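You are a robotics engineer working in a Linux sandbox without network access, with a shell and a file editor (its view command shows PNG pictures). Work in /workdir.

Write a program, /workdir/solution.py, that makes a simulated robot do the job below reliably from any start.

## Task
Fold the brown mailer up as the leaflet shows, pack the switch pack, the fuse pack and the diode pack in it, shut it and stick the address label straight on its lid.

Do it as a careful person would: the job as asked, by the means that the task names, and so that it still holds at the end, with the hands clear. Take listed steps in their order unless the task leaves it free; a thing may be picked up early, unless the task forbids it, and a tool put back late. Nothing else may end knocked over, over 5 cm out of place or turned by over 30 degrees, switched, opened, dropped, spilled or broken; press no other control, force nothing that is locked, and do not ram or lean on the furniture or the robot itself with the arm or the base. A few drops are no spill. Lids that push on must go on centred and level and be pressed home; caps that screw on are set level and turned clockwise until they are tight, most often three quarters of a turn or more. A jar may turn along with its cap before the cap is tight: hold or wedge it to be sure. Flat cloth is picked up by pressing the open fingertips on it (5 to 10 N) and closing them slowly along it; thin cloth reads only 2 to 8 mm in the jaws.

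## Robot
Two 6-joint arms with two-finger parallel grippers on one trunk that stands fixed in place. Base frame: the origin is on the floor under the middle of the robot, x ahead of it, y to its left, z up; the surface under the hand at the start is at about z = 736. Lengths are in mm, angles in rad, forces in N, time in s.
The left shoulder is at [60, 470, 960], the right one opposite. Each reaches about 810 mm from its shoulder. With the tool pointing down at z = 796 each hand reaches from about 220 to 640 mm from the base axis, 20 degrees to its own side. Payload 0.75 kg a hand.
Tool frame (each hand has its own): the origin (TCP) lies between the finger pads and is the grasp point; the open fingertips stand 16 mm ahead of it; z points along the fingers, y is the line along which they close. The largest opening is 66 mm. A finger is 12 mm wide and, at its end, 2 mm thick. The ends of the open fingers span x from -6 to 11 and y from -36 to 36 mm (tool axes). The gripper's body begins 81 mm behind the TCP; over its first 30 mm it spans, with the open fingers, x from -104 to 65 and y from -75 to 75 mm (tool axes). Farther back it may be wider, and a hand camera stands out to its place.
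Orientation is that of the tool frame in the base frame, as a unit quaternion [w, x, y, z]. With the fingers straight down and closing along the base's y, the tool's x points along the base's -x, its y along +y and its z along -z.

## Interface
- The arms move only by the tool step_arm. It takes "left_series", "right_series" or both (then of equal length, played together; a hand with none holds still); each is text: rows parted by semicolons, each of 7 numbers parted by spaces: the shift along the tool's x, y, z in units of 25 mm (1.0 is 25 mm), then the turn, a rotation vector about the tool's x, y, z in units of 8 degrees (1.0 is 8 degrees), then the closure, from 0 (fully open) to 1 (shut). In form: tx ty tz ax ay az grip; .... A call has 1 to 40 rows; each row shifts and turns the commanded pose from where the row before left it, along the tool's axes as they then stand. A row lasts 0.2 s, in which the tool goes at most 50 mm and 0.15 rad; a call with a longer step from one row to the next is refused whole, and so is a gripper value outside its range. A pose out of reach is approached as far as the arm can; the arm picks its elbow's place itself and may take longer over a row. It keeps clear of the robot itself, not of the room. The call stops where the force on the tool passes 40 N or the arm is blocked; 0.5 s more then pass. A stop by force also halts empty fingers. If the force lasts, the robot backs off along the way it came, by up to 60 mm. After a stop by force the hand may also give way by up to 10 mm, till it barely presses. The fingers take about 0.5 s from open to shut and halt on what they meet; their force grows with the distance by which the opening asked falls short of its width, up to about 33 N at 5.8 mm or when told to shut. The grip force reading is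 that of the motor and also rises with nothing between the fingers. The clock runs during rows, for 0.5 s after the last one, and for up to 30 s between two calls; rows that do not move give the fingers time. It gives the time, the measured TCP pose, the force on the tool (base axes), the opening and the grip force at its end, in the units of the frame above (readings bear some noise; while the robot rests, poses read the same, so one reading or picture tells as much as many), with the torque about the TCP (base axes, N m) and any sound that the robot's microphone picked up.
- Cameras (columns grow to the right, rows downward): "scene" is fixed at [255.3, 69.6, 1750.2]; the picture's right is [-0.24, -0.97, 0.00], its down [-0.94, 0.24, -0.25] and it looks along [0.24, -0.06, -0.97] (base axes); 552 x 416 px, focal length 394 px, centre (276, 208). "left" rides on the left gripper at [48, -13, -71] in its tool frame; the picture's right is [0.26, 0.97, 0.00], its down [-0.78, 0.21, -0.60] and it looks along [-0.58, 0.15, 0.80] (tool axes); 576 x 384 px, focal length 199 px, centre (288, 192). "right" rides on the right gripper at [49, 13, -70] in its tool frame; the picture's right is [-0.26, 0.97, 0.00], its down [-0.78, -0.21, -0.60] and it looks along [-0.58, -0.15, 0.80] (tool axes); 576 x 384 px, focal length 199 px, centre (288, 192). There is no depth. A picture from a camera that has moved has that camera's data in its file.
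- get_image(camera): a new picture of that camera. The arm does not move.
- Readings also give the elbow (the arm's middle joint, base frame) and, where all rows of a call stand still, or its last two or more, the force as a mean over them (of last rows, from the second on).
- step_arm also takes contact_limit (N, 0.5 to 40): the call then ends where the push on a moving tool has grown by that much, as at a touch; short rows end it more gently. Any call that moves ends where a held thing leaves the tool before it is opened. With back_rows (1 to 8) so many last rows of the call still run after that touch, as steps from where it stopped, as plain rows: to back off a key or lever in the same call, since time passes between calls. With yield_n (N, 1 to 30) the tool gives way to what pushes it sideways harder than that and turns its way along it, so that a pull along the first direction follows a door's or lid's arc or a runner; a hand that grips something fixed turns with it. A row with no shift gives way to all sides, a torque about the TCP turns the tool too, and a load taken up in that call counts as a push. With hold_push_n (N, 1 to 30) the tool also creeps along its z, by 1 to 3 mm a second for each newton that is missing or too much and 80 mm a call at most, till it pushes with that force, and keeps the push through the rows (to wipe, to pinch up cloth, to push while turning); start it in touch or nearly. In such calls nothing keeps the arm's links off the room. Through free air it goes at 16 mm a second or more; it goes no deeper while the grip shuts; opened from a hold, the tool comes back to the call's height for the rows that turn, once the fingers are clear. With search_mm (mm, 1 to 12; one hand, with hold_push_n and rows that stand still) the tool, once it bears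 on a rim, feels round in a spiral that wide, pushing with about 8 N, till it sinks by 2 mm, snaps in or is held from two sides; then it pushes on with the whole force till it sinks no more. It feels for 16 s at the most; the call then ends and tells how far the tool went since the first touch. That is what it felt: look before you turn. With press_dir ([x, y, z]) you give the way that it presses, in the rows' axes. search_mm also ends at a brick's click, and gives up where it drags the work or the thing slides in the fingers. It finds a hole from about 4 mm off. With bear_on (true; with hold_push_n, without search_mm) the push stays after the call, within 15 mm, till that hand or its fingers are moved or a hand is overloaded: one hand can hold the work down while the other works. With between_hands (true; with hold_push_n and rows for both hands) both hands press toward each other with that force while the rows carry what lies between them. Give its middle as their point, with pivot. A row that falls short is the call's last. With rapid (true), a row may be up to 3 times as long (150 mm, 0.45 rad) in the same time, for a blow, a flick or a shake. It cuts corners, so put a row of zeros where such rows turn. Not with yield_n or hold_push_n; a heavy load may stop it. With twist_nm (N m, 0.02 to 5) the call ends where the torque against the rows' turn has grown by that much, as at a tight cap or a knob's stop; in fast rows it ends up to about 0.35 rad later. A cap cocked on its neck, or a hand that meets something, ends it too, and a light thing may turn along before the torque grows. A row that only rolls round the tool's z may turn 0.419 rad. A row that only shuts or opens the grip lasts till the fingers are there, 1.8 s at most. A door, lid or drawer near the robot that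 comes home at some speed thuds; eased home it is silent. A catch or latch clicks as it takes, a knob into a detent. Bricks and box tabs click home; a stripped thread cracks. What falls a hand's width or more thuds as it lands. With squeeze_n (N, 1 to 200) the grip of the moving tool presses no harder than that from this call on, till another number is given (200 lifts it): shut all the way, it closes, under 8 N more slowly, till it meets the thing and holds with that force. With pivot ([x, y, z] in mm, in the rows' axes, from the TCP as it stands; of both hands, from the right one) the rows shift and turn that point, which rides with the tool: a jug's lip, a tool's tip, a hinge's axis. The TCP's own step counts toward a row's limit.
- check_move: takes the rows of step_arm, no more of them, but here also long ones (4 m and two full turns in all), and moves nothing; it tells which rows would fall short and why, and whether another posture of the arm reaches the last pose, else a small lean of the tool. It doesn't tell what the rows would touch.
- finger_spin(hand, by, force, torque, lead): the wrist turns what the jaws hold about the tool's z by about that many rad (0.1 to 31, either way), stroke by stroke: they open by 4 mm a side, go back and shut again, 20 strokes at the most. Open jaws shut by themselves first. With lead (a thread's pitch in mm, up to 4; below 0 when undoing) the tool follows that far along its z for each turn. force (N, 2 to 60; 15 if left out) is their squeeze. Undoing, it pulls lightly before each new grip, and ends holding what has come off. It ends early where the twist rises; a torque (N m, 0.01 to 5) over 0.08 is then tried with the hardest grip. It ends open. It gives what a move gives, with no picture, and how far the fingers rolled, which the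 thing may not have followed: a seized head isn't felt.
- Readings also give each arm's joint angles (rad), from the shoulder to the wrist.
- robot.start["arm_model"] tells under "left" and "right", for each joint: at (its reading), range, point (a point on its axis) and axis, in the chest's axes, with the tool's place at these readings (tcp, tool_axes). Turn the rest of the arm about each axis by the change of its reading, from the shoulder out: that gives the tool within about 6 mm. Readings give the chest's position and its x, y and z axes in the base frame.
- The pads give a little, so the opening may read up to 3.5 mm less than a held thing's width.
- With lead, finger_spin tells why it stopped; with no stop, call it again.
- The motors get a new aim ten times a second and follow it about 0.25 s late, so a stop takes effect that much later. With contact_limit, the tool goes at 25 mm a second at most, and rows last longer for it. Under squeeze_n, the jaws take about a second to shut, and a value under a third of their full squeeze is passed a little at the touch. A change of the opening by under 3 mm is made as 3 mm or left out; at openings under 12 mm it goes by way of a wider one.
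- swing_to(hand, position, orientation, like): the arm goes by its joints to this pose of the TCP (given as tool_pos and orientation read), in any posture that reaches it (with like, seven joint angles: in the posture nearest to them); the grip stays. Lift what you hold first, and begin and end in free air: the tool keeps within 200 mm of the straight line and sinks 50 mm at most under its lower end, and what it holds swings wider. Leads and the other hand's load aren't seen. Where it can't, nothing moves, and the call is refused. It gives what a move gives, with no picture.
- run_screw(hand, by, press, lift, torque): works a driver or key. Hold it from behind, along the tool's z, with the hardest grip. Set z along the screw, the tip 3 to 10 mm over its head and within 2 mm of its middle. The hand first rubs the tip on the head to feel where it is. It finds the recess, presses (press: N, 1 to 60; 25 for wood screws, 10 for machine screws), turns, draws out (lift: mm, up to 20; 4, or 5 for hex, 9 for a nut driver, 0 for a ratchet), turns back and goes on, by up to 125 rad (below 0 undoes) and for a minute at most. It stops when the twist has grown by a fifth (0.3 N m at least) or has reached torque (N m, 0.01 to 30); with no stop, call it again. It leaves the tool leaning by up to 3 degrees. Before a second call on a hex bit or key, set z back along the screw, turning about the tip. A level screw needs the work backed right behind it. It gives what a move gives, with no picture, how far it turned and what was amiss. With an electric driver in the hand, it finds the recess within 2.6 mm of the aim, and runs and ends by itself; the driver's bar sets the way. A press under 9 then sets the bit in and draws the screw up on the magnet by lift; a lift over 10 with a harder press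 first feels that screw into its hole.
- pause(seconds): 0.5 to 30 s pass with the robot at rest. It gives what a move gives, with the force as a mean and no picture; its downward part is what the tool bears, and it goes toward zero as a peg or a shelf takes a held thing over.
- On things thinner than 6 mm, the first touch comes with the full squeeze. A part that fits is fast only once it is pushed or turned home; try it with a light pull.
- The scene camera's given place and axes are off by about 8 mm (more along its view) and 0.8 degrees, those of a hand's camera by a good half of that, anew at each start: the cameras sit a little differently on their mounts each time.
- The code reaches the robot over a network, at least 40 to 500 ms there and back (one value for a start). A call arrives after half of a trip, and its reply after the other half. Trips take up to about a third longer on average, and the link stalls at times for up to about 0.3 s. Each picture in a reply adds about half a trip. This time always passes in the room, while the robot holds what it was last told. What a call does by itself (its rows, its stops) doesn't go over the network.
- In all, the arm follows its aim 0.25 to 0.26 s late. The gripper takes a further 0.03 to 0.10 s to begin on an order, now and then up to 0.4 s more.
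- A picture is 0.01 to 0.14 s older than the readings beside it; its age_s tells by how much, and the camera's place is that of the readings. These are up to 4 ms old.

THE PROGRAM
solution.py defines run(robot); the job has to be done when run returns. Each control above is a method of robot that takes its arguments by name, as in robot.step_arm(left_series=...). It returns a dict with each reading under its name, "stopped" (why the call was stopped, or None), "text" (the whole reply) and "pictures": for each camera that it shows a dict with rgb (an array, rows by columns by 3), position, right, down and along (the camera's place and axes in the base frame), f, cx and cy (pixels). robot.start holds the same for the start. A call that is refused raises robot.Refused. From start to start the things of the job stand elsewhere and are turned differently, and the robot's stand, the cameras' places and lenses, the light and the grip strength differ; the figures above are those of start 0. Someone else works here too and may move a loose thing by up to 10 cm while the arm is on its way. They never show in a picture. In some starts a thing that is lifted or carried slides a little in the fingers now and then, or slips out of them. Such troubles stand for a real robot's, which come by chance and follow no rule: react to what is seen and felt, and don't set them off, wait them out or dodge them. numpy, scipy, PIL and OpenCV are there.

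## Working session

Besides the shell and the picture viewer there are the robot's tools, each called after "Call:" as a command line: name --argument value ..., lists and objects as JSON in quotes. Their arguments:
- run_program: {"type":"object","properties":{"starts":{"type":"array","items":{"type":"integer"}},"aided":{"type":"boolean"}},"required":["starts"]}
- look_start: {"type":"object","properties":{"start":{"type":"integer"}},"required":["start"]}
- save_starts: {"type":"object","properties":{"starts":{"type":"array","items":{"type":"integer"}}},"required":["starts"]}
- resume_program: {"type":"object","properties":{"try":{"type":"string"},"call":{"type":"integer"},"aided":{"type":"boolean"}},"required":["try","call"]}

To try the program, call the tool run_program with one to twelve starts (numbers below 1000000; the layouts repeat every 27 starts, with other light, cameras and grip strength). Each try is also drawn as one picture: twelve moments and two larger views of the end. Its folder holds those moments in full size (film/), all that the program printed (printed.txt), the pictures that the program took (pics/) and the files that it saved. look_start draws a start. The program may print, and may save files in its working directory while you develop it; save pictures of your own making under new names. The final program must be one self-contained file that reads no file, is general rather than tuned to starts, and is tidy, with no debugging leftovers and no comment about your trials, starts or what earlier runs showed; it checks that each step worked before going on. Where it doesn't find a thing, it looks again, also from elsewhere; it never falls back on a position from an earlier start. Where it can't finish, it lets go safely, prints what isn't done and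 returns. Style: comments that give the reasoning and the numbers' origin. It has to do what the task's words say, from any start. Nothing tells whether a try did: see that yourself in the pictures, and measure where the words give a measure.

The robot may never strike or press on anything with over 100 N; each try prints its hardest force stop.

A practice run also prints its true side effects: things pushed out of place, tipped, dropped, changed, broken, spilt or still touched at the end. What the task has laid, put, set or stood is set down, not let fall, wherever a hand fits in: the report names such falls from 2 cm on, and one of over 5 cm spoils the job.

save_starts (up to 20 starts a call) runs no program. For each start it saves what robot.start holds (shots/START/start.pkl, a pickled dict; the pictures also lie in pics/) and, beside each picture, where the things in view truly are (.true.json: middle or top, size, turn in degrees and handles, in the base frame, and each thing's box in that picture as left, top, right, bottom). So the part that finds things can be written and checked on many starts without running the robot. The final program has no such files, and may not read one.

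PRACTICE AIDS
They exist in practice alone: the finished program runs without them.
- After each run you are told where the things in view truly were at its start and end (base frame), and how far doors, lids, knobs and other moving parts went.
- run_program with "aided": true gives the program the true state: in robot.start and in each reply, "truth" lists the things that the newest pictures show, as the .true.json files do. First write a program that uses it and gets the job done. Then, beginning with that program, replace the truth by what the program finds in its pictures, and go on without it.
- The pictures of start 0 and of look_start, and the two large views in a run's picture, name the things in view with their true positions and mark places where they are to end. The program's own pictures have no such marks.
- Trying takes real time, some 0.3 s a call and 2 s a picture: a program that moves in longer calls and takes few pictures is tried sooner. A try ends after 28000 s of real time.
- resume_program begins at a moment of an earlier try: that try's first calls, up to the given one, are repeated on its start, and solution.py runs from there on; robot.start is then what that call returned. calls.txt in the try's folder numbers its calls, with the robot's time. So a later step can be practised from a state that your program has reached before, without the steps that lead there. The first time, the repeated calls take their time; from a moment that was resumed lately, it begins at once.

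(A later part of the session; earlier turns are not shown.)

```bash
cd /workdir && ./k.sh 155; grep -h 'DELIVER.*label' runs/155*/log.txt; wc -l src/*.py
```

```text
== 155_start165
room pick59l f[333,-12]>[502,112] pick70l d[456,12]>[424,127]
   ! the switch pack is not where it was.
== 155_start167
== 155_start171
436 roll R side in t @452 > 
   ! the left arm cannot follow a line.
498 1105s STOP row 22 (left hand): the force on the to
463 roll R side in t t @487 ERR493[tip-19 B+16 d21/8] > RBe102 RFe100 Ro43 Rt115
   ! a move was cut short 
700 diode pack t
   ! the diode pack is not where it was.
== 155_start172
== 155_start173
562 crease tuck flap t @576 > tuck44
603 1175s STOP row 19 (right hand): the held thing lef
== 155_start175
199 back wall t @213 > B81
261 503s STOP row 8 (left hand): the force on the too
235 R back ear t @249 > F92 B99 RBe31
   ! a move was cut short 
== 155_start178
== 155_start182
86 tip blank up D D D D left hand out of reach, approached as fa182 > 
   ! a move was cut short 
742 fuse pack
   ! the fingers have not closed squarely on the fuse pack.
== 155_start184
389 roll R side in @393 ERR399[B+14] > B83 RFe88 Ro86 Rt68 Ri58
   ! it has not worked.
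== 155_start185
room
   ! the diode pack is not where it was.
== 155_start187
575 L front ear t @590 > LFe93
624 1112s STOP row 28 (right hand): the held thing lef
== 155_start188
307 press R side home @310 > 
   ! it has not worked.
841 press lid home @844 > 
   ! it has not worked.
694 1369s DELIVER 662 label pick671l L@[-8,-12,64] az-119 el11 r92 f0 R@[40,16,65] az90 el68 r180 f0 seen[19, 3]/1 [23,3,64]/1/3
695 1467s DELIVER 662 label pick671l L@[-8,-12,64] az-120 el10 r272 f0 R@[40,16,65] az90 el68 r180 f0 seen[17, 8]/0 [13,6,65]/1/3
904 2043s DELIVER 869 label pick876l L@[-8,-12,63] az-134 el10 r273 f0 R@[40,16,65] az90 el68 r180 f0 seen[21, 9]/-0 [22,8,64]/-1/3
693 1302s DELIVER 667 label pick673l L@[-8,-12,62] az-125 el11 r274 f0 R@[40,16,64] az-30 el68 r180 f0 seen[21, 5]/-2 [18,5,64]/-2/3
640 1248s DELIVER 613 label pick620l L@[-8,-12,64] az-136 el13 r272 f0 R@[40,16,65] az90 el68 r180 f0 seen[21, 0]/2 [26,-3,64]/2/3
670 1292s DELIVER 644 label pick651l L@[-8,-12,64] az-138 el11 r273 f0 R@[40,16,65] az-30 el68 r180 f0 seen[19, 1]/-2 [22,1,65]/-3/3
649 1533s DELIVER 624 label pick630l L@[-8,-12,65] az-135 el12 r272 f0 R@[40,16,65] az90 el68 r180 f0 seen[25, -5]/1 [24,-2,64]/2/3
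939 1678s DELIVER 909 label pick918l L@[-8,-12,65] az-120 el10 r272 f0 R@[40,16,65] az90 el68 r180 f0 seen[19, 5]/0 [20,5,64]/-0/3
725 1408s DELIVER 694 label pick703l L@[-8,-12,65] az-115 el12 r271 f0 R@[40,16,65] az-30 el68 r180 f0 seen[22, 6]/-0 [20,9,64]/-1/3
796 1520s DELIVER 739 label D pick774l L@[18,-12,64] az-88 el11 r91 f0 R@[-4,16,65] az150 el68 r270 f0 seen[17, 8]/0 [13,11,65]/0/3
887 1634s DELIVER 834 label D pick867l L@[-8,-12,66] az-134 el10 r92 f0 R@[40,16,66] az-30 el68 r180 f0 seen[18, 7]/1 [18,5,65]/1/3
911 1793s DELIVER 880 label pick887l L@[-8,-12,66] az-118 el11 r92 f0 R@[40,16,66] az90 el68 r180 f0 seen[13, 7]/0 [17,6,73]/1/10
    24 src/00_head.py
    99 src/10_geometry.py
   181 src/20_mailer.py
    98 src/30_kinematics.py
   247 src/35_arms.py
   180 src/40_vision.py
   117 src/45_shape.py
   196 src/50_room.py
   353 src/55_strokes.py
   221 src/58_planning.py
   228 src/60_bench.py
   196 src/65_handling.py
   164 src/70_folding.py
   159 src/75_packing.py
   240 src/80_fetching.py
   151 src/90_job.py
  2854 total
```

```bash
cd /workdir && cat src/90_job.py src/70_folding.py
```

```text
# ---------------------------------------------------------------------------
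# The job
# ---------------------------------------------------------------------------

# task(shape) is what the hands do, outcome the angles at which the hinges usually come to rest after it,
# done(shape) the test of success, and action how the step is carried out, unless it is a plain stroke.
Step = namedtuple('Step', 'name task outcome done action', defaults=[None])
TRIES = 6


def past(limits):
    """The test whether any of these hinges is bent by more than its limit."""
    return lambda shape: any(shape.angles[name] > limit for name, limit in limits.items())


def tray_steps(latched):
    ears = {name: 30 for name in NAMES if name.endswith('ear')}
    yield Step('tip the blank up', tip_up, {'bottom': 38, 'back wall': 38, 'front wall': 8}, lambda shape: shape.slope('front wall') > 22)
    yield Step('fold the front wall', fold_front_wall, {'bottom': 0, 'front wall': 80}, past({'front wall': 65, **ears}))
    yield Step('lay the blank down', lay_down, {'bottom': 0}, lambda shape: shape.angles['bottom'] < 10)
    yield Step('fold the back wall', fold_back_wall, {'back wall': 80, 'lid': 0}, past({'back wall': 68, **ears}))
    for side in SIDES:
        outer, top, inner = side_panels(side)
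        back, front = (f'{side} {end} ear' for end in ENDS)
        yield Step(f'fold the {back}', partial(fold_back_ear, side=side), {back: 85}, past({back: 68, outer: 22}))
        yield Step(f'crease the {top}', partial(crease_top, side=side), {outer: 0, top: 80}, lambda shape, name=inner: shape.slope(name) > 62)
        yield Step(f'fold the {front}', partial(fold_front_ear, side=side), {front: 88}, past({front: 68, outer: 22}))
        if side == 'right':
            yield Step(f'set the {side} side up', partial(roll_side, side=side), side_angles(side, 38, 84, 0), past({outer: 22}))
        rolled = dict.fromkeys(held_by(side), 90)
        yield Step(f'roll the {side} side in', partial(roll_side, side=side), rolled, partial(Mailer.locked, side=side))
        yield Step(f'press the {side} side home', partial(press_side, side=side), rolled, lambda shape, side=side: side in latched)


def lid_steps(reopened):
    for side in SIDES:
        wing = f'{side} wing'
        yield Step(f'fold the {wing}', partial(fold_wing, side=side), {wing: 93}, past({wing: 85, 'lid': 60}))
    yield Step('open the lid again', reopen_lid, {'lid': 10}, lambda shape: not 38 < shape.angles['lid'] <= 68)
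    rest = 75 if reopened else 45
    yield Step('crease the tuck flap', crease_tuck, {'tuck': rest}, past({'tuck': 0.8 * rest, 'lid': 68}))
    yield Step('shut the lid', shut_lid, {'lid': 90, 'tuck': 90}, past({'lid': 68}))
    yield Step('press the lid home', press_lid, {'lid': 90, 'tuck': 90}, lambda shape: shape.shut)


class Job(Packer):
    def __init__(self, robot):
        super().__init__(robot)
        self.tries = Counter()
        self.attempted = {}  # the outcome of a stroke that was begun and has not been seen to work

    def steps_left(self):
        steps = [Step('make room', None, {}, lambda shape: self.cleared, self.make_room),
                 *tray_steps(self.latched), *map(self.packing, PACK_PLACES),
                 Step('centre the packs', None, {}, lambda shape: self.centred or self.tries['centre the packs'] > 3,
                      self.centre_packs),
                 *lid_steps(self.tries['open the lid again'] > 0),
                 Step('lay the label on', partial(self.errand, name='label'), {}, lambda shape: self.label is not None,
                      self.lay_label),
                 Step('press the label down', None, {}, lambda shape: 'label' in self.delivered, self.dab_label)]
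        laden = any(arm.load for arm in self.rig.arms)
        return [step for step in steps if not step.done(self.mailer or Mailer()) and (step.action or not laden)]

    def packing(self, name):
        return Step(f'pack the {name}', partial(self.errand, name=name), {}, lambda shape: name in self.delivered,
                    partial(self.deliver, name))

    def fold(self, step, following):
        def later(shape):
            for other in following:
                yield other.task(shape)
                shape = shape.bent(other.outcome)

        task = step.task(self.shape)
        for stroke in task.strokes:  # what has failed twice is tried in other ways
            stroke.ways.cost[:] += max(self.tries[step.name] - 2, 0) * self.random.uniform(-1, 1, len(stroke.ways.cost))
        # Neither the tipped blank nor the shut box is easy to move, so the step after these is provided for at once.
        parts = self.engage(task, later(self.shape.bent(step.outcome)), together=step.task in (tip_up, shut_lid))
        clicks, angles, self.attempted = self.rig.clicks, self.mailer.angles, step.outcome
        self.perform(parts, task.lift)
        self.mailer = self.mailer.bent(angles)  # a wall that was held upright sinks back
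        if self.inspect(step.outcome) < 0:
            raise Setback('the mailer does not look as expected')
        for side in SIDES:
            # A tab that is home already makes no click, however often it is pressed.
            home = self.rig.clicks > clicks or self.tries[f'press the {side} side home'] > 1
            if home and f'{side} inner wall' in step.outcome and self.mailer.slope(f'{side} inner wall') > 235:
                self.latched.add(side)
                self.mailer = self.mailer.bent(step.outcome)
        if not step.done(self.mailer):
            raise Setback('it has not worked')
        self.attempted = {}

    def work(self):
        upset = False
        while steps := self.steps_left():
            step = steps[0]
            try:
                if upset:
                    self.recover(self.attempted)
                    self.attempted, upset = {}, False
                    continue
                self.count(step.name)
                if step.action:
                    step.action()
                else:
                    self.fold(step, [other for other in steps[1:] if other.task])
            except Setback as trouble:
                print(f'While trying to {step.name}: {trouble}.')
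                if upset:
                    self.count('recover')
                upset = True

    def count(self, name):
        self.tries[name] += 1
        if self.tries[name] > TRIES:
            raise GiveUp(f'{TRIES} tries to {name} have failed')

    def set_up(self):
        """At the start the hands hang high above the table, so they can go straight to their parking places."""
        self.rig.move(*[Path(arm).through(joint_line(arm.q, PARKED[arm.name])) for arm in self.rig.arms])
        while True:
            self.count('calibrate')
            try:
                return self.calibrate()
            except Setback as trouble:
                print(f'While calibrating: {trouble}.')
                if self.room:
                    self.get_clear()

    def finish(self):
        """Put back what is still in a hand, get clear and tell what is left undone."""
        try:
            self.put_back()
            if self.room:
                self.get_clear()
        except (Setback, GiveUp) as trouble:
            print(f'While finishing: {trouble}.')
        left = [step.name for step in self.steps_left()]
        print('Not done: ' + ', '.join(left) + '.' if left else 'The mailer is packed, shut and labelled.')


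def run(robot):
    job = Job(robot)
    try:
        job.set_up()
        job.work()
    except (Setback, GiveUp, robot.Refused) as trouble:
        print(f'Giving up: {trouble}.')
    finally:
        job.finish()
# ---------------------------------------------------------------------------
# The folds
# ---------------------------------------------------------------------------

def on_card(xs, ys):
    return [(sign * x, y, CARD) for sign in BOTH for x in xs for y in ys]


def out_of_line(across, limit):
    """A push that is far to one side of the hold spins the blank or twists it up."""
    return lambda a, b: np.where(abs((a - b) @ across) < 1.4 * limit, ((a - b) @ across / limit) ** 4, np.inf)


def tip_up(shape):
    """With the back wall held down, all that lies before it is one long lever.
    Once that crease is broken, the blank is a seesaw."""
    if shape.angles['back wall'] > shape.angles['bottom'] + 15:
        return Task([rocking(shape, 'lid', spots_on('lid', (40, 80), (-30, 0, 30), CARD), {'bottom': shape.angles['back wall']}, 0)])
    first, last = ({'bottom': angle, 'back wall': angle, 'front wall': 8} for angle in (32, 92))
    return Task([raising(shape, 'front wall', (-68, -48, -25, 25, 48, 68), first, 1.8, 9, [last]),
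                 pressing(shape, on_card((15, 45, 70), (74, 90)) + on_card((95, 112), [74]), [last], -23 * Z - 4 * Y, (22, 32, 43, 56))], out_of_line(X, 45))


# A crease springs back by nearly half, so a wall is folded until its ears meet the sides, and held there.
WALL_CREASE = 138


def fold_front_wall(shape):
    """Take the front wall while the blank is tipped up, set the bottom down and bend the wall against the table."""
    goals = {'bottom': 0, 'front wall': max(shape.slope('front wall'), 55)}, {'front wall': WALL_CREASE}, {'front wall': 88}
    return Task([pinching(shape, 'front wall', spots_on('front wall', 42, (-55, -28, 28, 55), MID), goals, 12, carried_by('back wall'))])


def lay_down(shape):
    return Task([rocking(shape, 'bottom', on_card((60, 110, 140), (0, -30)), {'bottom': 0}, 0)])


def fold_back_wall(shape):
    """The finger starts high on the lid and slides toward its hinge, so as not to break that one.
    It keeps 25 mm from the tuck flap's sides, as the blank turns a little about the other hand."""
    ways = all_ways(spots_on('lid', (85, 110, 135), (-42, -25, 25, 42)), np.arange(30, 151, 15), (15, 22, 30, 42),
                    UPPER_ROLLS, follows=(20, 36, 52, 68))
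    ways = ways._replace(cost=(ways.spot[:, 1] - ways.spot[:, 1].min()) / 25)
    stroke = sweeping(shape, 'lid', ways, 'back wall', WALL_CREASE + 5, 20, 85, ['front wall'], slide_to=35, force=3)
    holder = pressing(shape, on_card([140], (-25, 0, 25)), [{'back wall': a} for a in (120, 145)], 3 * Y - 20 * Z, (32, 43, 54))
    return Task([stroke, holder], out_of_line(X, 90))


def holding_front(shape, side, places=(-28, -45, -62), slope=91, toward=0.0):
    """A pinch on the front wall, at one of these distances from its middle toward the side that is worked on."""
    spots = [(SIDES[side] * x, -94, MID) for x in places]
    return pinching(shape, 'front wall', spots, push=toward * SIDES[side] * X - 12 * Z, upright={'front wall': slope})


EAR_CREASE = 146


def fold_back_ear(shape, side):
    """The wing stands over this ear, so the hand comes from the side and soon ducks in front of the wing.
    It pushes low down, where it hardly bends the wall."""
    name, sx = f'{side} back ear', SIDES[side]
    ways = all_ways([(118 * sx, 69, 0)], 90 - sx * np.array([60, 70, 80, 90]), (35, 40, 45, 50, 56), ALL_ROUND, follows=(15, 25, 35, 45))
    return Task([sweeping(shape, name, ways, name, EAR_CREASE, 10, 82, [name], haste=2.7, variants=[{'back wall': 92}]),
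                 holding_front(shape, side)])


def fold_front_ear(shape, side):
    """This ear is open from above, so the flank of the fingers can push its top edge round."""
    name = f'{side} front ear'
    ways = all_ways([(114 * SIDES[side], -104.5, 0)], ALL_ROUND[::2], (66, 78), ALL_ROUND[::2])
    return Task([sweeping(shape.bent({'front wall': 91}), name, ways, name, EAR_CREASE, 6, 84, [name, f'{side} back ear'], heel=16),
                 holding_front(shape, side)])


def side_angles(side, *angles):
    return dict(zip(side_panels(side), angles))


def crease_top(shape, side):
    """Of the two creases at a side's top, the outer one has to be the softer, or the tab stays above its slot.
    It is broken while the front ear still sticks out and keeps the outer wall flat."""
    _, top, inner = side_panels(side)
    return Task([scooping(shape, inner, SIDES[side] * np.array([20, 30]), top, 152, 75),
                 holding_front(shape, side, (20, 35, -20), 85, 2)], lift=TIPPING)


def holding_back(shape, side):
    """A pinch on the far wing, which keeps the back wall upright."""
    wing = f'{opposite(side)} wing'
    return pinching(shape, wing, spots_on(wing, 30, SIDES[side] * np.array([4, 14]), MID), push=-5 * Z,
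                    upright={'back wall': 87, 'lid': shape.angles['lid'] + 2})


ROLL = (((0, 133, 0), 37, 9, 60), ((22, 117, 0), 36, 13, 56), ((45, 96, 0), 35, 15, 50), ((70, 76, 0), 38, 15, 46),
        ((90, 74, 0), 44, 15, 50), ((90, 82, 0), 62, 17, 50), ((90, 92, 14), 78, 22, 50), ((90, 92, 38), 90, 31, 45),
        ((90, 92, 58), 90, 43, 34), ((90, 85, 80), 90, 48, 23), ((90, 90, 90), 88, 48, 10))


def roll_side(shape, side):
    """The ears fit under a side's top only while the walls are upright, and the back wall sinks under the lid's weight.
    So the first side is only set up at first, and rolled in when the other hand is free to hold that wall."""
    angle = shape.angles[f'{side} outer wall']
    flat, first = angle < 22, not shape.locked(opposite(side))
    if flat:
        stages = ROLL[:5] + ROLL[3:1:-1] if first else ROLL
    else:
        stages = ((np.clip(angle - 10, 18, 40), 110, 0), 36, 13, 60), *ROLL[2:]
    holder = holding_back(shape, side) if first and not flat else holding_front(shape, side, (-20, -35, -50), 86, 2)
    return Task([rolling(holder.keys[2].shape, side_panels(side), range(-28, 29, 4), stages), holder], lift=TIPPING * flat)


def press_side(shape, side):
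    """Ears on walls that lean outward prop a side's top up, so that its tabs stay short of home."""
    return Task([bearing_down(shape, f'{side} inner wall', 22)])


def fold_wing(shape, side):
    """A wing goes into the box only if it stands square, and for that it has to be doubled right over."""
    name = f'{side} wing'
    ways = astride(name, spots_on(name, 40, [SIDES[side] * -12]), SIDES[side] * np.arange(0, 51, 10), [40], finger=1)
    # Until the finger pushes along the lid, that gives way, and the box tips a little; 20 degrees stand for both.
    goals = {name: shape.angles[name] + 14, 'lid': 20}, {name: 100, 'lid': 14}, {name: 160, 'lid': shape.angles['lid']}
    return Task([doubling(shape, name, ways, goals, 3.0), holding_front(shape, side, (20, -28, -55), 89)])


def holding_top(shape, lid_angles=(30, 60, 80, 90)):
    """Hold the box down by a side's top.  The hand comes from outside, and its tip must
    not overhang the inner wall, along which a wing comes down at 74 from the middle."""
    tops = [(sx * 81.5, y, 66.5) for sx in BOTH for y in (-36, -15, 10)]
    holder = pressing(shape, tops, [{'lid': angle} for angle in lid_angles], -14 * Z, (32, 43, 54))
    spots, axes = holder.ways.spot, holder.ways.axes
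    overhang = 79 - abs(spots[:, 0]) + np.ptp(TIP_X) * abs(axes[:, 0, 0])
    holder.ways.cost[:] += 0.3 * np.maximum(overhang, 0) ** 2
    return holder.keeping((axes[:, 0, 2] * spots[:, 0] < -35) & (overhang < 3.5))


def crease_tuck(shape):
    """The tuck flap is only started, which needs no second hand; the rest is done against the lid's unbroken hinge.
    After a failed try that cannot be relied on, so the flap is then creased in full."""
    spots = spots_on('tuck', 36, (-30, 0, 30), MID)
    if shape.angles['tuck'] < 15:
        return Task([pinching(shape, 'tuck', spots, ({'tuck': 100}, {'tuck': 55}), 2)])
    goals = {'lid': -40, 'tuck': 110}, {'tuck': 136}, {'lid': -12, 'tuck': 80}
    return Task([pinching(shape, 'tuck', spots, goals, 8), holding_top(shape)])


def shut_lid(shape):
    """Bent square, the tuck flap would come down on the front wall; it clears that from 107 degrees on.
    Fingertips that stick to the card instead of sliding bend it by 10 degrees less than planned."""
    lid, tuck = shape.angles['lid'], shape.angles['tuck']
    stages = [*np.linspace((lid, tuck), (lid, 130), 5), *np.linspace((lid, 130), (64, 130), 6)[1:]]
    return Task([shutting(shape, stages), holding_top(shape)])


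def reopen_lid(shape):
    """A tuck flap that has missed the box can be bent in again only with the lid upright."""
    spots = spots_on('tuck', flap_length('tuck'), (-30, 0, 30), CARD)
    ways = all_ways(spots, np.arange(-150, -29, 15), (10, 20, 30, 40), UPPER_ROLLS, follows=(0, -20, -40))
    ways = some(ways, ways.axes[:, 1, 2] > -ways.axes[:, 2, 2])  # flat enough to get under the flap's edge
    return Task([sweeping(shape, 'tuck', ways, 'lid', -30, 2, 20, ['tuck'], heel=24), holding_top(shape)])


def press_lid(shape):
    return Task([rocking(shape, 'lid', spots_on('lid', 85, (-30, 0, 30)), {'lid': 91, 'tuck': 89}, 20)])
```

```bash
cd /workdir && cat src/45_shape.py src/60_bench.py
```

```text
def fit_mailer(views, mailer, hinges=(), reaches=(8, 5, 3, 2)):
    """Refine where the mailer lies, and the angles of these hinges, from its outline in the views.
    Each camera may give a little, by what calibration leaves."""
    own = 3 + len(hinges)
    sigma = np.r_[0.1, 20, 20, np.full(len(hinges), 0.02), np.tile(np.repeat([0.003, 0.8], 3), len(views))]
    drift = np.zeros(len(sigma))
    for reach in reaches:
        rows, offsets = [], []
        for k, view in enumerate(views):
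            edges, offset = outline_offsets(view, mailer, reach)
            row = np.zeros((len(offset), len(sigma)))
            row[:, :3] = edge_wrenches(edges, mailer.pose)[:, 2:5]
            for column, name in enumerate(hinges, 3):
                lever = edge_wrenches(edges, mailer.frame[name] @ shift(PANELS[name].hinge))[:, :3] @ hinge_axis(name)
                row[:, column] = lever * np.isin(NAMES, carried_by(name))[edges.panel]
            row[:, own + 6 * k:own + 6 * k + 6] = -edge_wrenches(edges, view.pose)
            rows.append(row)
            offsets.append(offset)
        step, _ = robust_step(np.concatenate(rows), np.concatenate(offsets), reach / 5, np.diag(sigma ** -2), drift)
        drift += step
        mailer = mailer.at(mailer.pose @ nudge(np.r_[0, 0, step[:3], 0]))
        mailer = mailer.bent({name: mailer.angles[name] + by for name, by in zip(hinges, np.degrees(step[3:]))})
        for view, twist in zip(views, step[own:].reshape(-1, 6)):
            view.pose = view.pose @ nudge(twist)
    return mailer


def likeness(views, mailer):
    """How well the views bear this shape out, as a log-likelihood ratio.  A cut edge or a fold
    in sight speaks for it if the picture has an edge along it, also between card and card,
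    and against it if not.  Where there is neither card nor table, something hides the mailer."""
    sharp = np.array([*mailer.angles.values(), 90])[EDGE_HINGE] > 30
    frames = mailer.frames[EDGE_PANEL[sharp]]
    points, out = apply(frames, EDGE_POINT[sharp]), rotate(frames, EDGE_NORMAL[sharp])
    onward, total = points + np.cross(frames[:, :3, 2], out), 0.0
    for view in views:
        pixels = view.project(points)
        shown = (mailer.cast(view.eye, points - out)[1] > -3) & (abs(pixels - view.centre) < view.centre - 3).all(1)
        pixels = pixels[shown]
        u, v = unit(view.project(onward[shown]) - pixels).T
        here, *beside = sample(view.features, pixels + np.multiply.outer([0, 4, -4], np.c_[v, -u]))
        (card, table), (rr, rd, dd) = sum(beside).T[:2], here.T[2:]
        along = np.maximum(rr * u * u + 2 * rd * u * v + dd * v * v, 1e-8)
        across = np.maximum(rr + dd - along, 1e-8)
        # A slope of 3 % a pixel is as common on true edges within the card as off them; on its outline, 5 %.
        strength = np.where(card > 1.5, np.clip(across / 0.03 ** 2, 0.03, 5), np.clip(across / 0.05 ** 2, 0.03, 1.5))
        evidence = 0.9 * np.log(strength) + 0.4 * np.log(np.clip(across / along / 4, 0.12, 6))
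        evidence = np.where(card > 0.5, evidence, np.minimum(evidence, 0) * (table > 0.5))
        # Edges that coincide in the picture count once.
        _, cell, crowd = np.unique(pixels // 4 @ [1, 1000], return_inverse=True, return_counts=True)
        total += (evidence / crowd[cell]).sum()
    return total


# The ways in which the shape is varied: one hinge turns, alone or with the next one turning so that its panel keeps its slope.
BENDS = [{name: 1} for name in NAMES if not name.endswith('inner wall')]
BENDS += [{'bottom': 1, 'back wall': 1}, {'back wall': 1, 'lid': -1}, {'lid': 1, 'tuck': -1}]
BENDS += [{f'{side} outer wall': 1, f'{side} wall top': -1} for side in SIDES]
BENDS.sort(key=lambda bend: NAMES.index(next(iter(bend))))
# The likeness that it takes to believe that a hinge has moved far although no hand was meant to move it.
SURPRISE = 70.0
ANY_ANGLE = 190


def varied(mailer, bend, by):
    """The mailer bent by this angle, or None if it could not rest so."""
    angles = {name: angle + by * bend.get(name, 0) for name, angle in mailer.angles.items()}
    # A side's top is too narrow to be seen by itself.  Of its two creases the outer one gives first.
    for _, top, inner in map(side_panels, SIDES):
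        both = angles[top] + angles[inner]
        angles[top], angles[inner] = min(both, 90), max(both - 90, 0)
    # Only a flap that is off the table can have been bent backward.
    backward = ('ear', 'wing') if mailer.angles['back wall'] > 60 else ()
    if all((-50 if name.endswith(backward) else -8) < angle < 112 for name, angle in angles.items()):
        if -1 < angles['bottom'] < min(angles['back wall'] + 3, 70):
            return mailer.bent(angles)
    return None


def read_hinges(views, mailer, worked, others=(), doubt=0):
    """Try the hinges that were worked on over their whole range, and the others within the doubt of where they are."""
    for bend in BENDS:
        if set(bend) <= {*worked, *others}:
            reach, price = (ANY_ANGLE, 0.1) if next(iter(bend)) in worked else (doubt, 1.0)
            trials = [(by, varied(mailer, bend, by) if by else mailer) for by in np.arange(-reach, reach + 1, 2.5)]
            slack = 4 if creased(mailer, bend) else 0.1
            mailer = max((likeness(views, trial) - price * min(SURPRISE, by ** 2 / slack), by, trial)
                         for by, trial in trials if trial)[2]
    return mailer


def creased(mailer, names):
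    """Those of the hinges that are not simply flat.  Once it is raised, the lid bends under its weight."""
    return [name for name in names if abs(mailer.angles[name]) > 8 or (name == 'lid' and mailer.angles['back wall'] > 60)]


def read_mailer(views, guesses, worked=(), others=(), doubt=0):
    """Where the mailer is and what shape it has, starting from each guess.  Also gives its likeness.
    The first view is the scene camera's.  The views are left with the poses that fit best."""
    cameras = [view.pose for view in views]

    def fitted(mailer):
        for view, camera in zip(views, cameras):
            view.pose = camera
        return fit_mailer(views, mailer, creased(mailer, [*worked, *others]))

    def best(mailers):
        return fitted(max(map(fitted, mailers), key=partial(likeness, views)))

    def located(mailer):
        # The silhouette can mislead where an arm hides much of it, so the old place is tried as well.
        _, found = search(views[0], mailer, 130, yaw_of(mailer.pose) + np.arange(-45, 46, 3))
        return best(fit_mailer([copy.copy(views[0])], start, (), (5, 3, 2)) for start in (mailer, found))

    mailer = best(read_hinges(views, located(guess), worked) for guess in guesses)
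    mailer = fitted(read_hinges(views, mailer, worked, others, doubt))
    return mailer, likeness(views, mailer)
# ---------------------------------------------------------------------------
# The bench: knowing where things are, and getting about among them
# ---------------------------------------------------------------------------

# How large the errors in Arm.set_errors are expected to be, from the robot's description.
ERROR_SIZES = np.repeat([0.03, 0.03, 0.008, 4.0, 0.005, 3.0], 3)
# An arm's joint readings, its camera's pose in the blank's frame, and the weights of that pose's errors.
Sighting = namedtuple('Sighting', 'arm reading camera weight')


class Bench:
    def __init__(self, robot):
        self.rig = Rig(robot)
        self.random = np.random.default_rng(0)
        self.mailer = self.room = None
        self.things = {}  # the poses of the label and the packs, as long as they lie about
        self.wanted = None  # the one of them that is being fetched
        self.cleared = False  # whether the packs have been moved out of the blank's way
        self.delivered = set()
        self.centred = False  # whether the packs have been seen to leave room for the lid's wings
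        self.label = None  # the label's pose in the mailer's frame, once it lies on the lid
        self.latched = set()  # the sides whose tabs have clicked home

    @property
    def shape(self):
        """The mailer in its own frame.  Slight bends spring back, so what seems to lie almost flat does lie flat."""
        angles = self.mailer.angles
        return Mailer(angles={raised: angles[raised] for name in NAMES if abs(angles[name]) > 9 for raised in carried_by(name)})

    # Getting about

    def clearance(self, arm, joints, gap, other_balls):
        """By posture, the arm's gaps to the mailer, the table, the other things, the other arm and the trunk."""
        balls = arm.balls(joints, gap)
        return np.stack([(self.mailer.distance(balls[..., :3]) - balls[..., 3]).min(-1),
                         (balls[..., 2] - balls[..., 3]).min(-1) - self.rig.table_z, self.room.clearance(balls),
                         balls_apart(balls, other_balls), 3 * trunk_gap(arm.shoulder, arm.tool(joints))], -1)

    def route(self, arm, goal, gap, other_balls, wanted=30.0):
        """A path to the goal that keeps clear of everything, or None.  The fingers move in the middle of it.
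        Detours lift the arm at the shoulder near either end and, failing that, stray at random."""
        lift = -np.eye(6)[1]
        detours = [[]] + [[arm.q + a * lift, goal + b * lift] for a, b in
                          sorted(itertools.product((0.0, 0.12, 0.3, 0.55), repeat=2), key=sum)[1:]]
        stray = self.random.normal(size=(120, 3, 6)) * [0.2, 0.1, 0.25, 0.2, 0.2, 0.2]
        detours += [[arm.q + a + 0.15 * lift, (arm.q + goal) / 2 + b + 0.5 * lift, goal + c + 0.15 * lift]
                    for a, b, c in stray]
        best = (np.inf, None)
        for detour in detours:
            stops = [arm.q, *(np.clip(q, JOINT_LOW, JOINT_HIGH) for q in detour), goal]
            joints = np.concatenate([[arm.q]] + [joint_line(a, b) for a, b in zip(stops, stops[1:])])
            gaps = np.interp(np.linspace(0, 1, len(joints)), (0.2, 0.6), (arm.gap, gap))
            fine, fine_gaps = np.split(ndimage.zoom(np.c_[joints, gaps], (3, 1), order=1, mode='nearest'), [6], 1)
            clear = self.clearance(arm, fine, fine_gaps[:, 0], other_balls)
            # Near its ends the route cannot be much clearer than they are.
            way = np.r_[0, np.cumsum(norm(np.diff(arm.tool(fine)[:, :3, 3], axis=0)))][:, None]
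            needed = np.minimum(wanted, np.minimum(clear[0] + 0.15 * way, clear[-1] + 0.15 * (way[-1] - way)))
            lack = (needed - clear).max()
            if lack < best[0] and np.all(clear > (clear[[0, -1]] - 2).min(0, initial=8)):
                best = (lack, Path(arm, [Row(q, g, NO_PUSH) for q, g in zip(joints[1:], gaps[1:])]))
                if lack < 3:
                    break
        return best[1]

    def travel(self, goals, wanted=30.0):
        """Bring one or both arms to their goals, each given as (joints, opening)."""
        goals = {arm: (q, arm.gap if arm.load else gap) for arm, (q, gap) in goals.items()}
        for order in itertools.permutations(goals):
            standing = {arm: arm.balls(arm.q, arm.gap) for arm in self.rig.arms}
            paths = []
            for arm in order:
                standing[arm] = arm.balls(*goals[arm])
                if balls_apart(*standing.values()) < 0:
                    break
                path = self.route(arm, *goals[arm], standing[self.rig.other(arm)], wanted)
                if not path:
                    break
                arm.trim = np.zeros(6)  # it belonged to the old posture
                paths.append(path.wait())
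            else:
                steps = np.arange(max(len(path.rows) for path in paths))
                swept = [path.arm.balls(np.array([row.q for row in path.rows]).take(steps, 0, mode='clip'), OPEN)
                         for path in paths]
                for together in [paths] if balls_apart(swept[0], swept[-1]).min() > 25 else zip(paths):
                    self.rig.move(*together)
                for path in paths:
                    if len(path.rows) > 4:
                        path.arm.learn()
                return
        raise Setback('there is no clear way for the arms')

    def deploy(self, goals):
        """The same, but an arm without a goal is parked."""
        self.travel({arm: goals.get(arm, arm.parked) for arm in self.rig.arms})

    def park(self, *arms):
        self.travel({arm: arm.parked for arm in arms or self.rig.arms})

    def viewpoints(self, arm, target, distances, clear=40.0, elevations=(40, 88)):
        """Random postures in which the hand's camera has the target in the part
        of its picture that the fingers leave free."""
        count = 1500
        axes = leaning(*self.random.uniform([0, elevations[0], 0], [360, elevations[1], 360], (count, 3)).T)
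        aim = turn(X, self.random.uniform(-25, -5, count)) @ turn(Y, self.random.uniform(-15, 15, count))
        camera = shift(target) @ axes @ shift(np.outer(self.random.uniform(*distances, count), -Z)) @ aim
        joints = arm.solve(camera @ inverse(arm.mount))
        joints = joints[(joint_margin(joints) > 0.1) & (abs(joints[:, 3]) < 1.6)]
        other = self.rig.other(arm)
        return joints[self.clearance(arm, joints, OPEN, other.balls(other.q, other.gap)).min(-1) > clear]

    # Finding things

    def survey(self, view):
        """Find the packs, the label and the obstacles in a scene picture taken with the arms parked."""
        self.things = {name: spot_loose(view, name, self.rig.table_z)[1] for name in LOOKS}
        self.room = Room(view, self.mailer, self.things)

    def calibrate(self):
        """The flat blank is a target of known shape.  Pictures of it from many postures
        give each arm's errors, the table's height and the scene camera's true pose."""
        rig = self.rig
        scene = rig.view()
        score, self.mailer = search(scene, Mailer(shift([450, -130, rig.table_z])), 300, range(0, 360, 4))
        if score < 0.6:
            raise Setback('the blank is not in sight')
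        self.survey(scene)
        sightings = self.sight_blank(rig.left) + self.sight_blank(rig.right)
        scene = rig.view()
        _, now = search(scene, self.mailer, 130, yaw_of(self.mailer.pose) + np.arange(-40, 41, 4))
        if norm(now.corners('lid') - self.mailer.corners('lid')).max() > 20:
            raise Setback('the blank has been moved')
        self.mailer = Mailer(self.fit_arms(sightings))
        rig.table_z = self.mailer.pose[2, 3]
        self.locate_camera(scene, 40)
        rig.scene_pose = scene.pose = self.mailer.pose @ scene.pose
        self.survey(scene)

    def fit_arms(self, sightings):
        """Set the arms' errors so that the sightings agree, but for a few that may be false.  Gives the blank's pose."""
        def misfit(x):
            for arm, errors in zip(self.rig.arms, x[4:].reshape(2, -1)):
                arm.set_errors(errors * ERROR_SIZES)
                arm.q = arm.joints()
            found = np.array([arm.tool(reading + arm.zero) @ arm.mount for arm, reading, _, _ in sightings])
            off = twist_of(inverse(lying(*x[:4]) @ [s.camera for s in sightings]) @ found)
            return np.r_[np.einsum('nij,nj->ni', [s.weight for s in sightings], off).ravel(), x[4:]]

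        first = np.r_[self.mailer.pose[:3, 3], yaw_of(self.mailer.pose), np.zeros(2 * len(ERROR_SIZES))]
        for _ in range(5):
            best = optimize.least_squares(misfit, first, loss='soft_l1', f_scale=2.0).x
            errors = norm(misfit(best)[:6 * len(sightings)].reshape(-1, 6))
            if errors.max() < 8:
                return lying(*best[:4])
            del sightings[errors.argmax()]
        misfit(first)
        raise Setback('the pictures of the blank do not agree')

    def locate_camera(self, view, spread):
        """Give the view its pose in the flat blank's frame."""
        _, seen = search(view, self.mailer, spread, yaw_of(self.mailer.pose) + np.arange(-10, 11, 2))
        view.pose = inverse(seen.pose) @ view.pose
        return fit_camera(view, Mailer())

    def sight_blank(self, arm, count=11):
        """Sightings from postures that lie far apart."""
        postures = np.concatenate([self.viewpoints(arm, apply(self.mailer.pose, [x, y, 0]), (170, 330), 70, (30, 88))
                                   for x, y in ((0, 0), (0, 140), (-80, 40), (80, 40))])
        chosen = [arm.q]
        for _ in range(count):
            apart = norm((postures[:, None] - chosen) * [3, 3, 3, 1.2, 1.5, 0.6]).min(1)
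            chosen.append(postures[apart.argmax()])
        sightings, chosen = [], chosen[1:]
        while chosen:
            self.travel({arm: (chosen.pop(np.argmin(norm(np.array(chosen) - arm.q))), OPEN)}, wanted=60)
            view = self.rig.view(arm)
            information, fitting = self.locate_camera(view, 70)
            if fitting > 70:
                # The encoders' steps alone leave 1.5 mrad and 0.4 mm.
                doubt = np.linalg.inv(information) + np.diag(np.repeat([0.0015, 0.4], 3) ** 2)
                sightings.append(Sighting(arm, arm.joints() - arm.zero, view.pose, np.linalg.cholesky(np.linalg.inv(doubt)).T))
        self.park(arm)
        if len(sightings) < 6:
            raise Setback(f'the {arm.name} camera saw too little of the blank')
        return sightings

    def look(self, *arms, guesses=(), **hinges):
        """Bring the mailer and the loose packs up to date from the scene camera and these
        arms' cameras.  Gives how well the pictures bear the mailer's shape out."""
        for arm in self.rig.arms:
            arm.foot = arm.usual_foot
        views = [self.rig.view(arm) for arm in (None, *arms)]
        self.mailer, fit = read_mailer(views, guesses or [self.mailer], **hinges)
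        # What is left of an arm's errors in this posture shows in how far its camera had to give.
        for arm, view in zip(arms, views[1:]):
            arm.foot = view.pose @ inverse(arm.tool() @ arm.mount) @ arm.foot
        for name in PACKS.keys() & self.things.keys():
            score, pose = spot(views[0], name, ON_TABLE, self.things[name][:3, 3], 140, range(0, 180, 10), 3)
            if score > SURE:
                self.things[name] = pose
        self.room.put_packs(self.things, self.wanted)
        return fit

    def aim_at(self, arm, names):
        """Bring a hand's camera to a place nearby that shows these panels well.  Tells whether there is one."""
        rim = apply(self.mailer.frames[EDGE_PANEL], EDGE_POINT - EDGE_NORMAL)[np.isin(NAMES, sum(map(carried_by, names), []))[EDGE_PANEL] & (EDGE_HINGE < 0)]
        postures = self.viewpoints(arm, rim.mean(0), (190, 340), 60, (35, 70))
        if arm.load or not len(postures):
            return False
        eyes = (arm.tool(postures) @ arm.mount)[:, :3, 3]
        hidden = np.array([(self.mailer.cast(eye, rim)[1] < -3).mean() for eye in eyes])
        costs = norm(postures - arm.q) + 4 * hidden + norm(eyes - rim.mean(0)) / 200
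        self.travel({arm: (postures[costs.argmin()], OPEN)})
        return True

    def inspect(self, outcome, thorough=False):
        """See how far these hinges have got toward the outcome.  A thorough look takes none of the others for granted."""
        square = {name: 90 for side in self.latched for name in held_by(side)}
        mailer = self.mailer = self.mailer.bent(square)
        guesses = [mailer.bent({name: share * angle + (1 - share) * mailer.angles[name] for name, angle in outcome.items()})
                   for share in ((1, 0, 0.5) if outcome else [0])]
        free = [name for name in NAMES if name not in square and not name.endswith('inner wall')]
        worked, others = ([name for name in free if (name in outcome) == wanted] for wanted in (True, False))
        self.mailer, shown = guesses[thorough and bool(outcome)], list(outcome) or NAMES
        middle = self.mailer.corners(shown[0]).mean(0)
        arms = sorted(self.rig.arms, key=lambda arm: -norm(arm.tool()[:3, 3] - middle))
        arms = [arm for arm in arms if self.aim_at(arm, shown)]
        return self.look(*arms, guesses=guesses, worked=worked, others=others if thorough else creased(mailer, others),
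                         doubt=ANY_ANGLE if thorough else 20)
```

View /workdir/runs/155_start188/film.png

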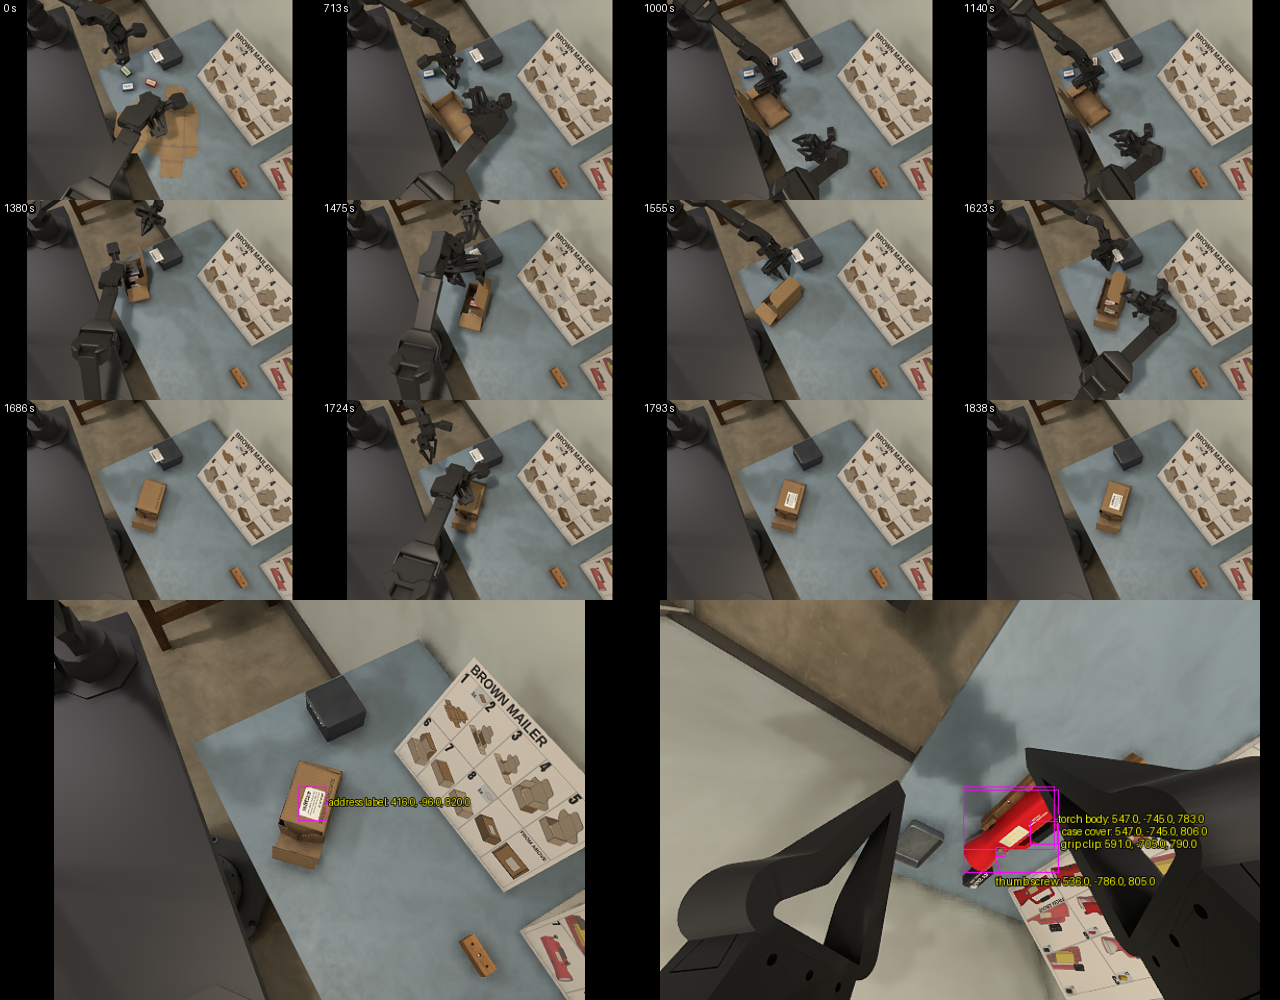

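```bash
cd /workdir && awk '$1>=261 && $1<=372' runs/155_start188/log.txt | cut -c1-330 | head -70; cat dev/tr4.py
```

```text
261 534s look 2 fit534 (424.4,-131.7)/-85.8 tip2 F80 B75 lid2 RBe84 RFe96 Ro33 Rt80 | 
261 534s FOLD 239 set R side up @243 > Ro34
261 534s SAVED 
264 550s look 1 fit309 (424.8,-132.0)/-85.7 tip2 F80 B75 lid2 RBe84 RFe96 Ro33 Rt80 | 
269 570s tow R@[-55,-94,2] az-90 el0 r270 f0(320.0,-20.0)/110.0
271 570s look 1 fit99 (323.6,-25.7)/109.3 tip2 F80 B75 lid2 RBe84 RFe96 Ro33 Rt80 | 
274 575s look 1 fit286 (322.1,-25.7)/110.1 tip2 F80 B75 lid2 RBe84 RFe96 Ro33 Rt80 | 
282 591s tow R@[-55,-94,2] az-90 el0 r270 f0(300.0,-100.0)/100.0
284 591s look 1 fit298 (302.8,-96.0)/99.9 tip2 F80 B75 lid2 RBe84 RFe96 Ro33 Rt80 | 
288 598s look 2 fit450 (302.9,-94.6)/99.9 tip2 F80 B75 lid2 RBe84 RFe96 Ro33 Rt80 | 
288 598s engage L@[146,12,0] az-24 el0 r270 f0 R@[-102,177,2] az155 el0 r90 f0
288 598s SAVED 
295 607s look 1 fit50 (306.5,-97.5)/102.2 F80 B87 lid4 RBe84 RFe96 Ro33 Rt80 | B+12
307 634s look 2 fit620 (304.2,-94.9)/104.0 tip2 F78 B86 lid-2 RBe87 RFe85 Ro89 Rt90 Ri80 | 
307 634s FOLD 261 roll R side in t t @288 ERR295[B+12] > B83 RBe89 Ro89 Ri96
307 634s SAVED 
310 645s look 1 fit150 (304.2,-92.9)/103.9 tip2 F78 B86 lid-2 RBe87 RFe85 Ro89 Rt90 Ri80 | 
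310 645s engage L@[153,-15,2] az-45 el30 r180 f0
310 645s SAVED 
320 662s look 2 fit604 (303.9,-92.8)/103.8 tip2 F79 B85 RBe83 RFe82 Ro90 Rt90 Ri80 | 
320 662s FOLD 307 press R side home @310 > 
320 662s SETBACK it has not worked.
320 662s SAVED 
322 674s look 0 fit171 (304.5,-93.9)/103.5 tip2 F79 B85 RBe83 RFe82 Ro90 Rt90 Ri80 | 
327 683s look 2 fit690 (304.3,-92.9)/103.7 F81 B82 RBe83 RFe81 Ro89 Rt90 Ri77 | RFe-8
327 683s recover ERR327[RFe-8]
327 683s SAVED 
330 696s look 1 fit245 (304.9,-92.5)/103.6 F81 B82 RBe83 RFe81 Ro89 Rt90 Ri77 | RFe-8
330 696s engage L@[153,-15,2] az-45 el30 r180 f0
330 696s SAVED 
340 712s look 2 fit740 (303.9,-91.9)/103.8 F81 B82 RBe91 RFe83 Ro89 Rt90 Ri77 | 
340 712s FOLD 327 press R side home @330 > 
340 712s SAVED 
345 728s look 2 fit15 (309.2,-90.6)/103.3 F90 B90 RBe90 RFe90 Ro90 Rt90 Ri90 | F+8 Ri+11
345 728s engage R@[-118,69,0] az170 el40 r135 f35 L@[45,-94,2] az-78 el0 r90 f0
345 728s SAVED 
351 735s look 1 fit58 (307.7,-91.6)/103.2 F91 B90 RBe90 RFe90 Ro90 Rt90 Ri90 | Ri+11
363 764s look 2 fit-75 (299.1,-92.1)/106.6 F90 B90 lid-7 RBe90 RFe90 Ro90 Rt90 Ri90 LBe78 | Ri+52
363 764s FOLD 340 L back ear ERR345[F+8 Ri+11] @345 ERR351[Ri+11] > Rt74 Ri54 LBe84
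363 764s SETBACK the mailer does not look as expected.
363 764s SAVED 
365 772s look 0 fit17 (303.4,-89.0)/104.5 F90 B90 lid-7 RBe90 RFe90 Ro90 Rt90 Ri90 LBe78 | Ri+52
370 780s look 2 fit-132 (302.9,-91.3)/105.1 F90 B90 lid2 RBe90 RFe90 Ro90 Rt90 Ri90 LBe75 | Ri+52 LBe-9
370 780s recover ERR370[Ri+52 LBe-9]
370 780s SAVED 
"""tr4.py run first last : both fingertips in the TRUE mailer frame (yaw only), forces, widths, changed angles"""
import sys,pickle; sys.path.insert(0,'/workdir'); from solution import *
h=open(f'/workdir/runs/{sys.argv[1]}/log.pkl','rb'); a,b=map(int,sys.argv[2:4]); old={}
while True:
    try: e=pickle.load(h)
    except EOFError: break
    if not a<=e['n']<=b or e['call']=='get_image': continue
    m,A=e['true']; P=e['mailer'][0]; T=lying(*m['centre'][:2],P[2,3],m['yaw']); o=[]
    for n in ('left','right'):
        sent,q,sense,push,zero,trim,foot,mount=e['cmd'][n]
        rep=pose_of(Rotation.from_quat(np.roll(e[n+'_orientation'],-1)).as_matrix(),e[n+'_tool_pos'])
        tool=foot@forward(SHOULDER[n],backward(SHOULDER[n],rep)+zero); want=foot@forward(SHOULDER[n],q)
        I=lambda v:','.join('%d'%round(x) for x in v)
        if norm(apply(inverse(P)@tool,TIP))<300: o.append(f"{n[0]} {I(apply(inverse(P)@tool,TIP))} e{I(rotate(inverse(P),apply(tool,TIP)-apply(want,TIP)))} f{I(rotate(inverse(P),e[n+'_wrist_force']))} w{e[n+'_gripper_width']:.0f}")
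    D=inverse(P)@T
    print(e['n'],f"M{I(D[:2,3])},{m['centre'][2]-P[2,3]:.0f}/{yaw_of(D):.0f}/{m['tilt']:.0f}",*o,*[f'{SHORT[k]}{v:.0f}' for k,v in A.items() if old and abs(v-old[k])>1.5]); old=A
```

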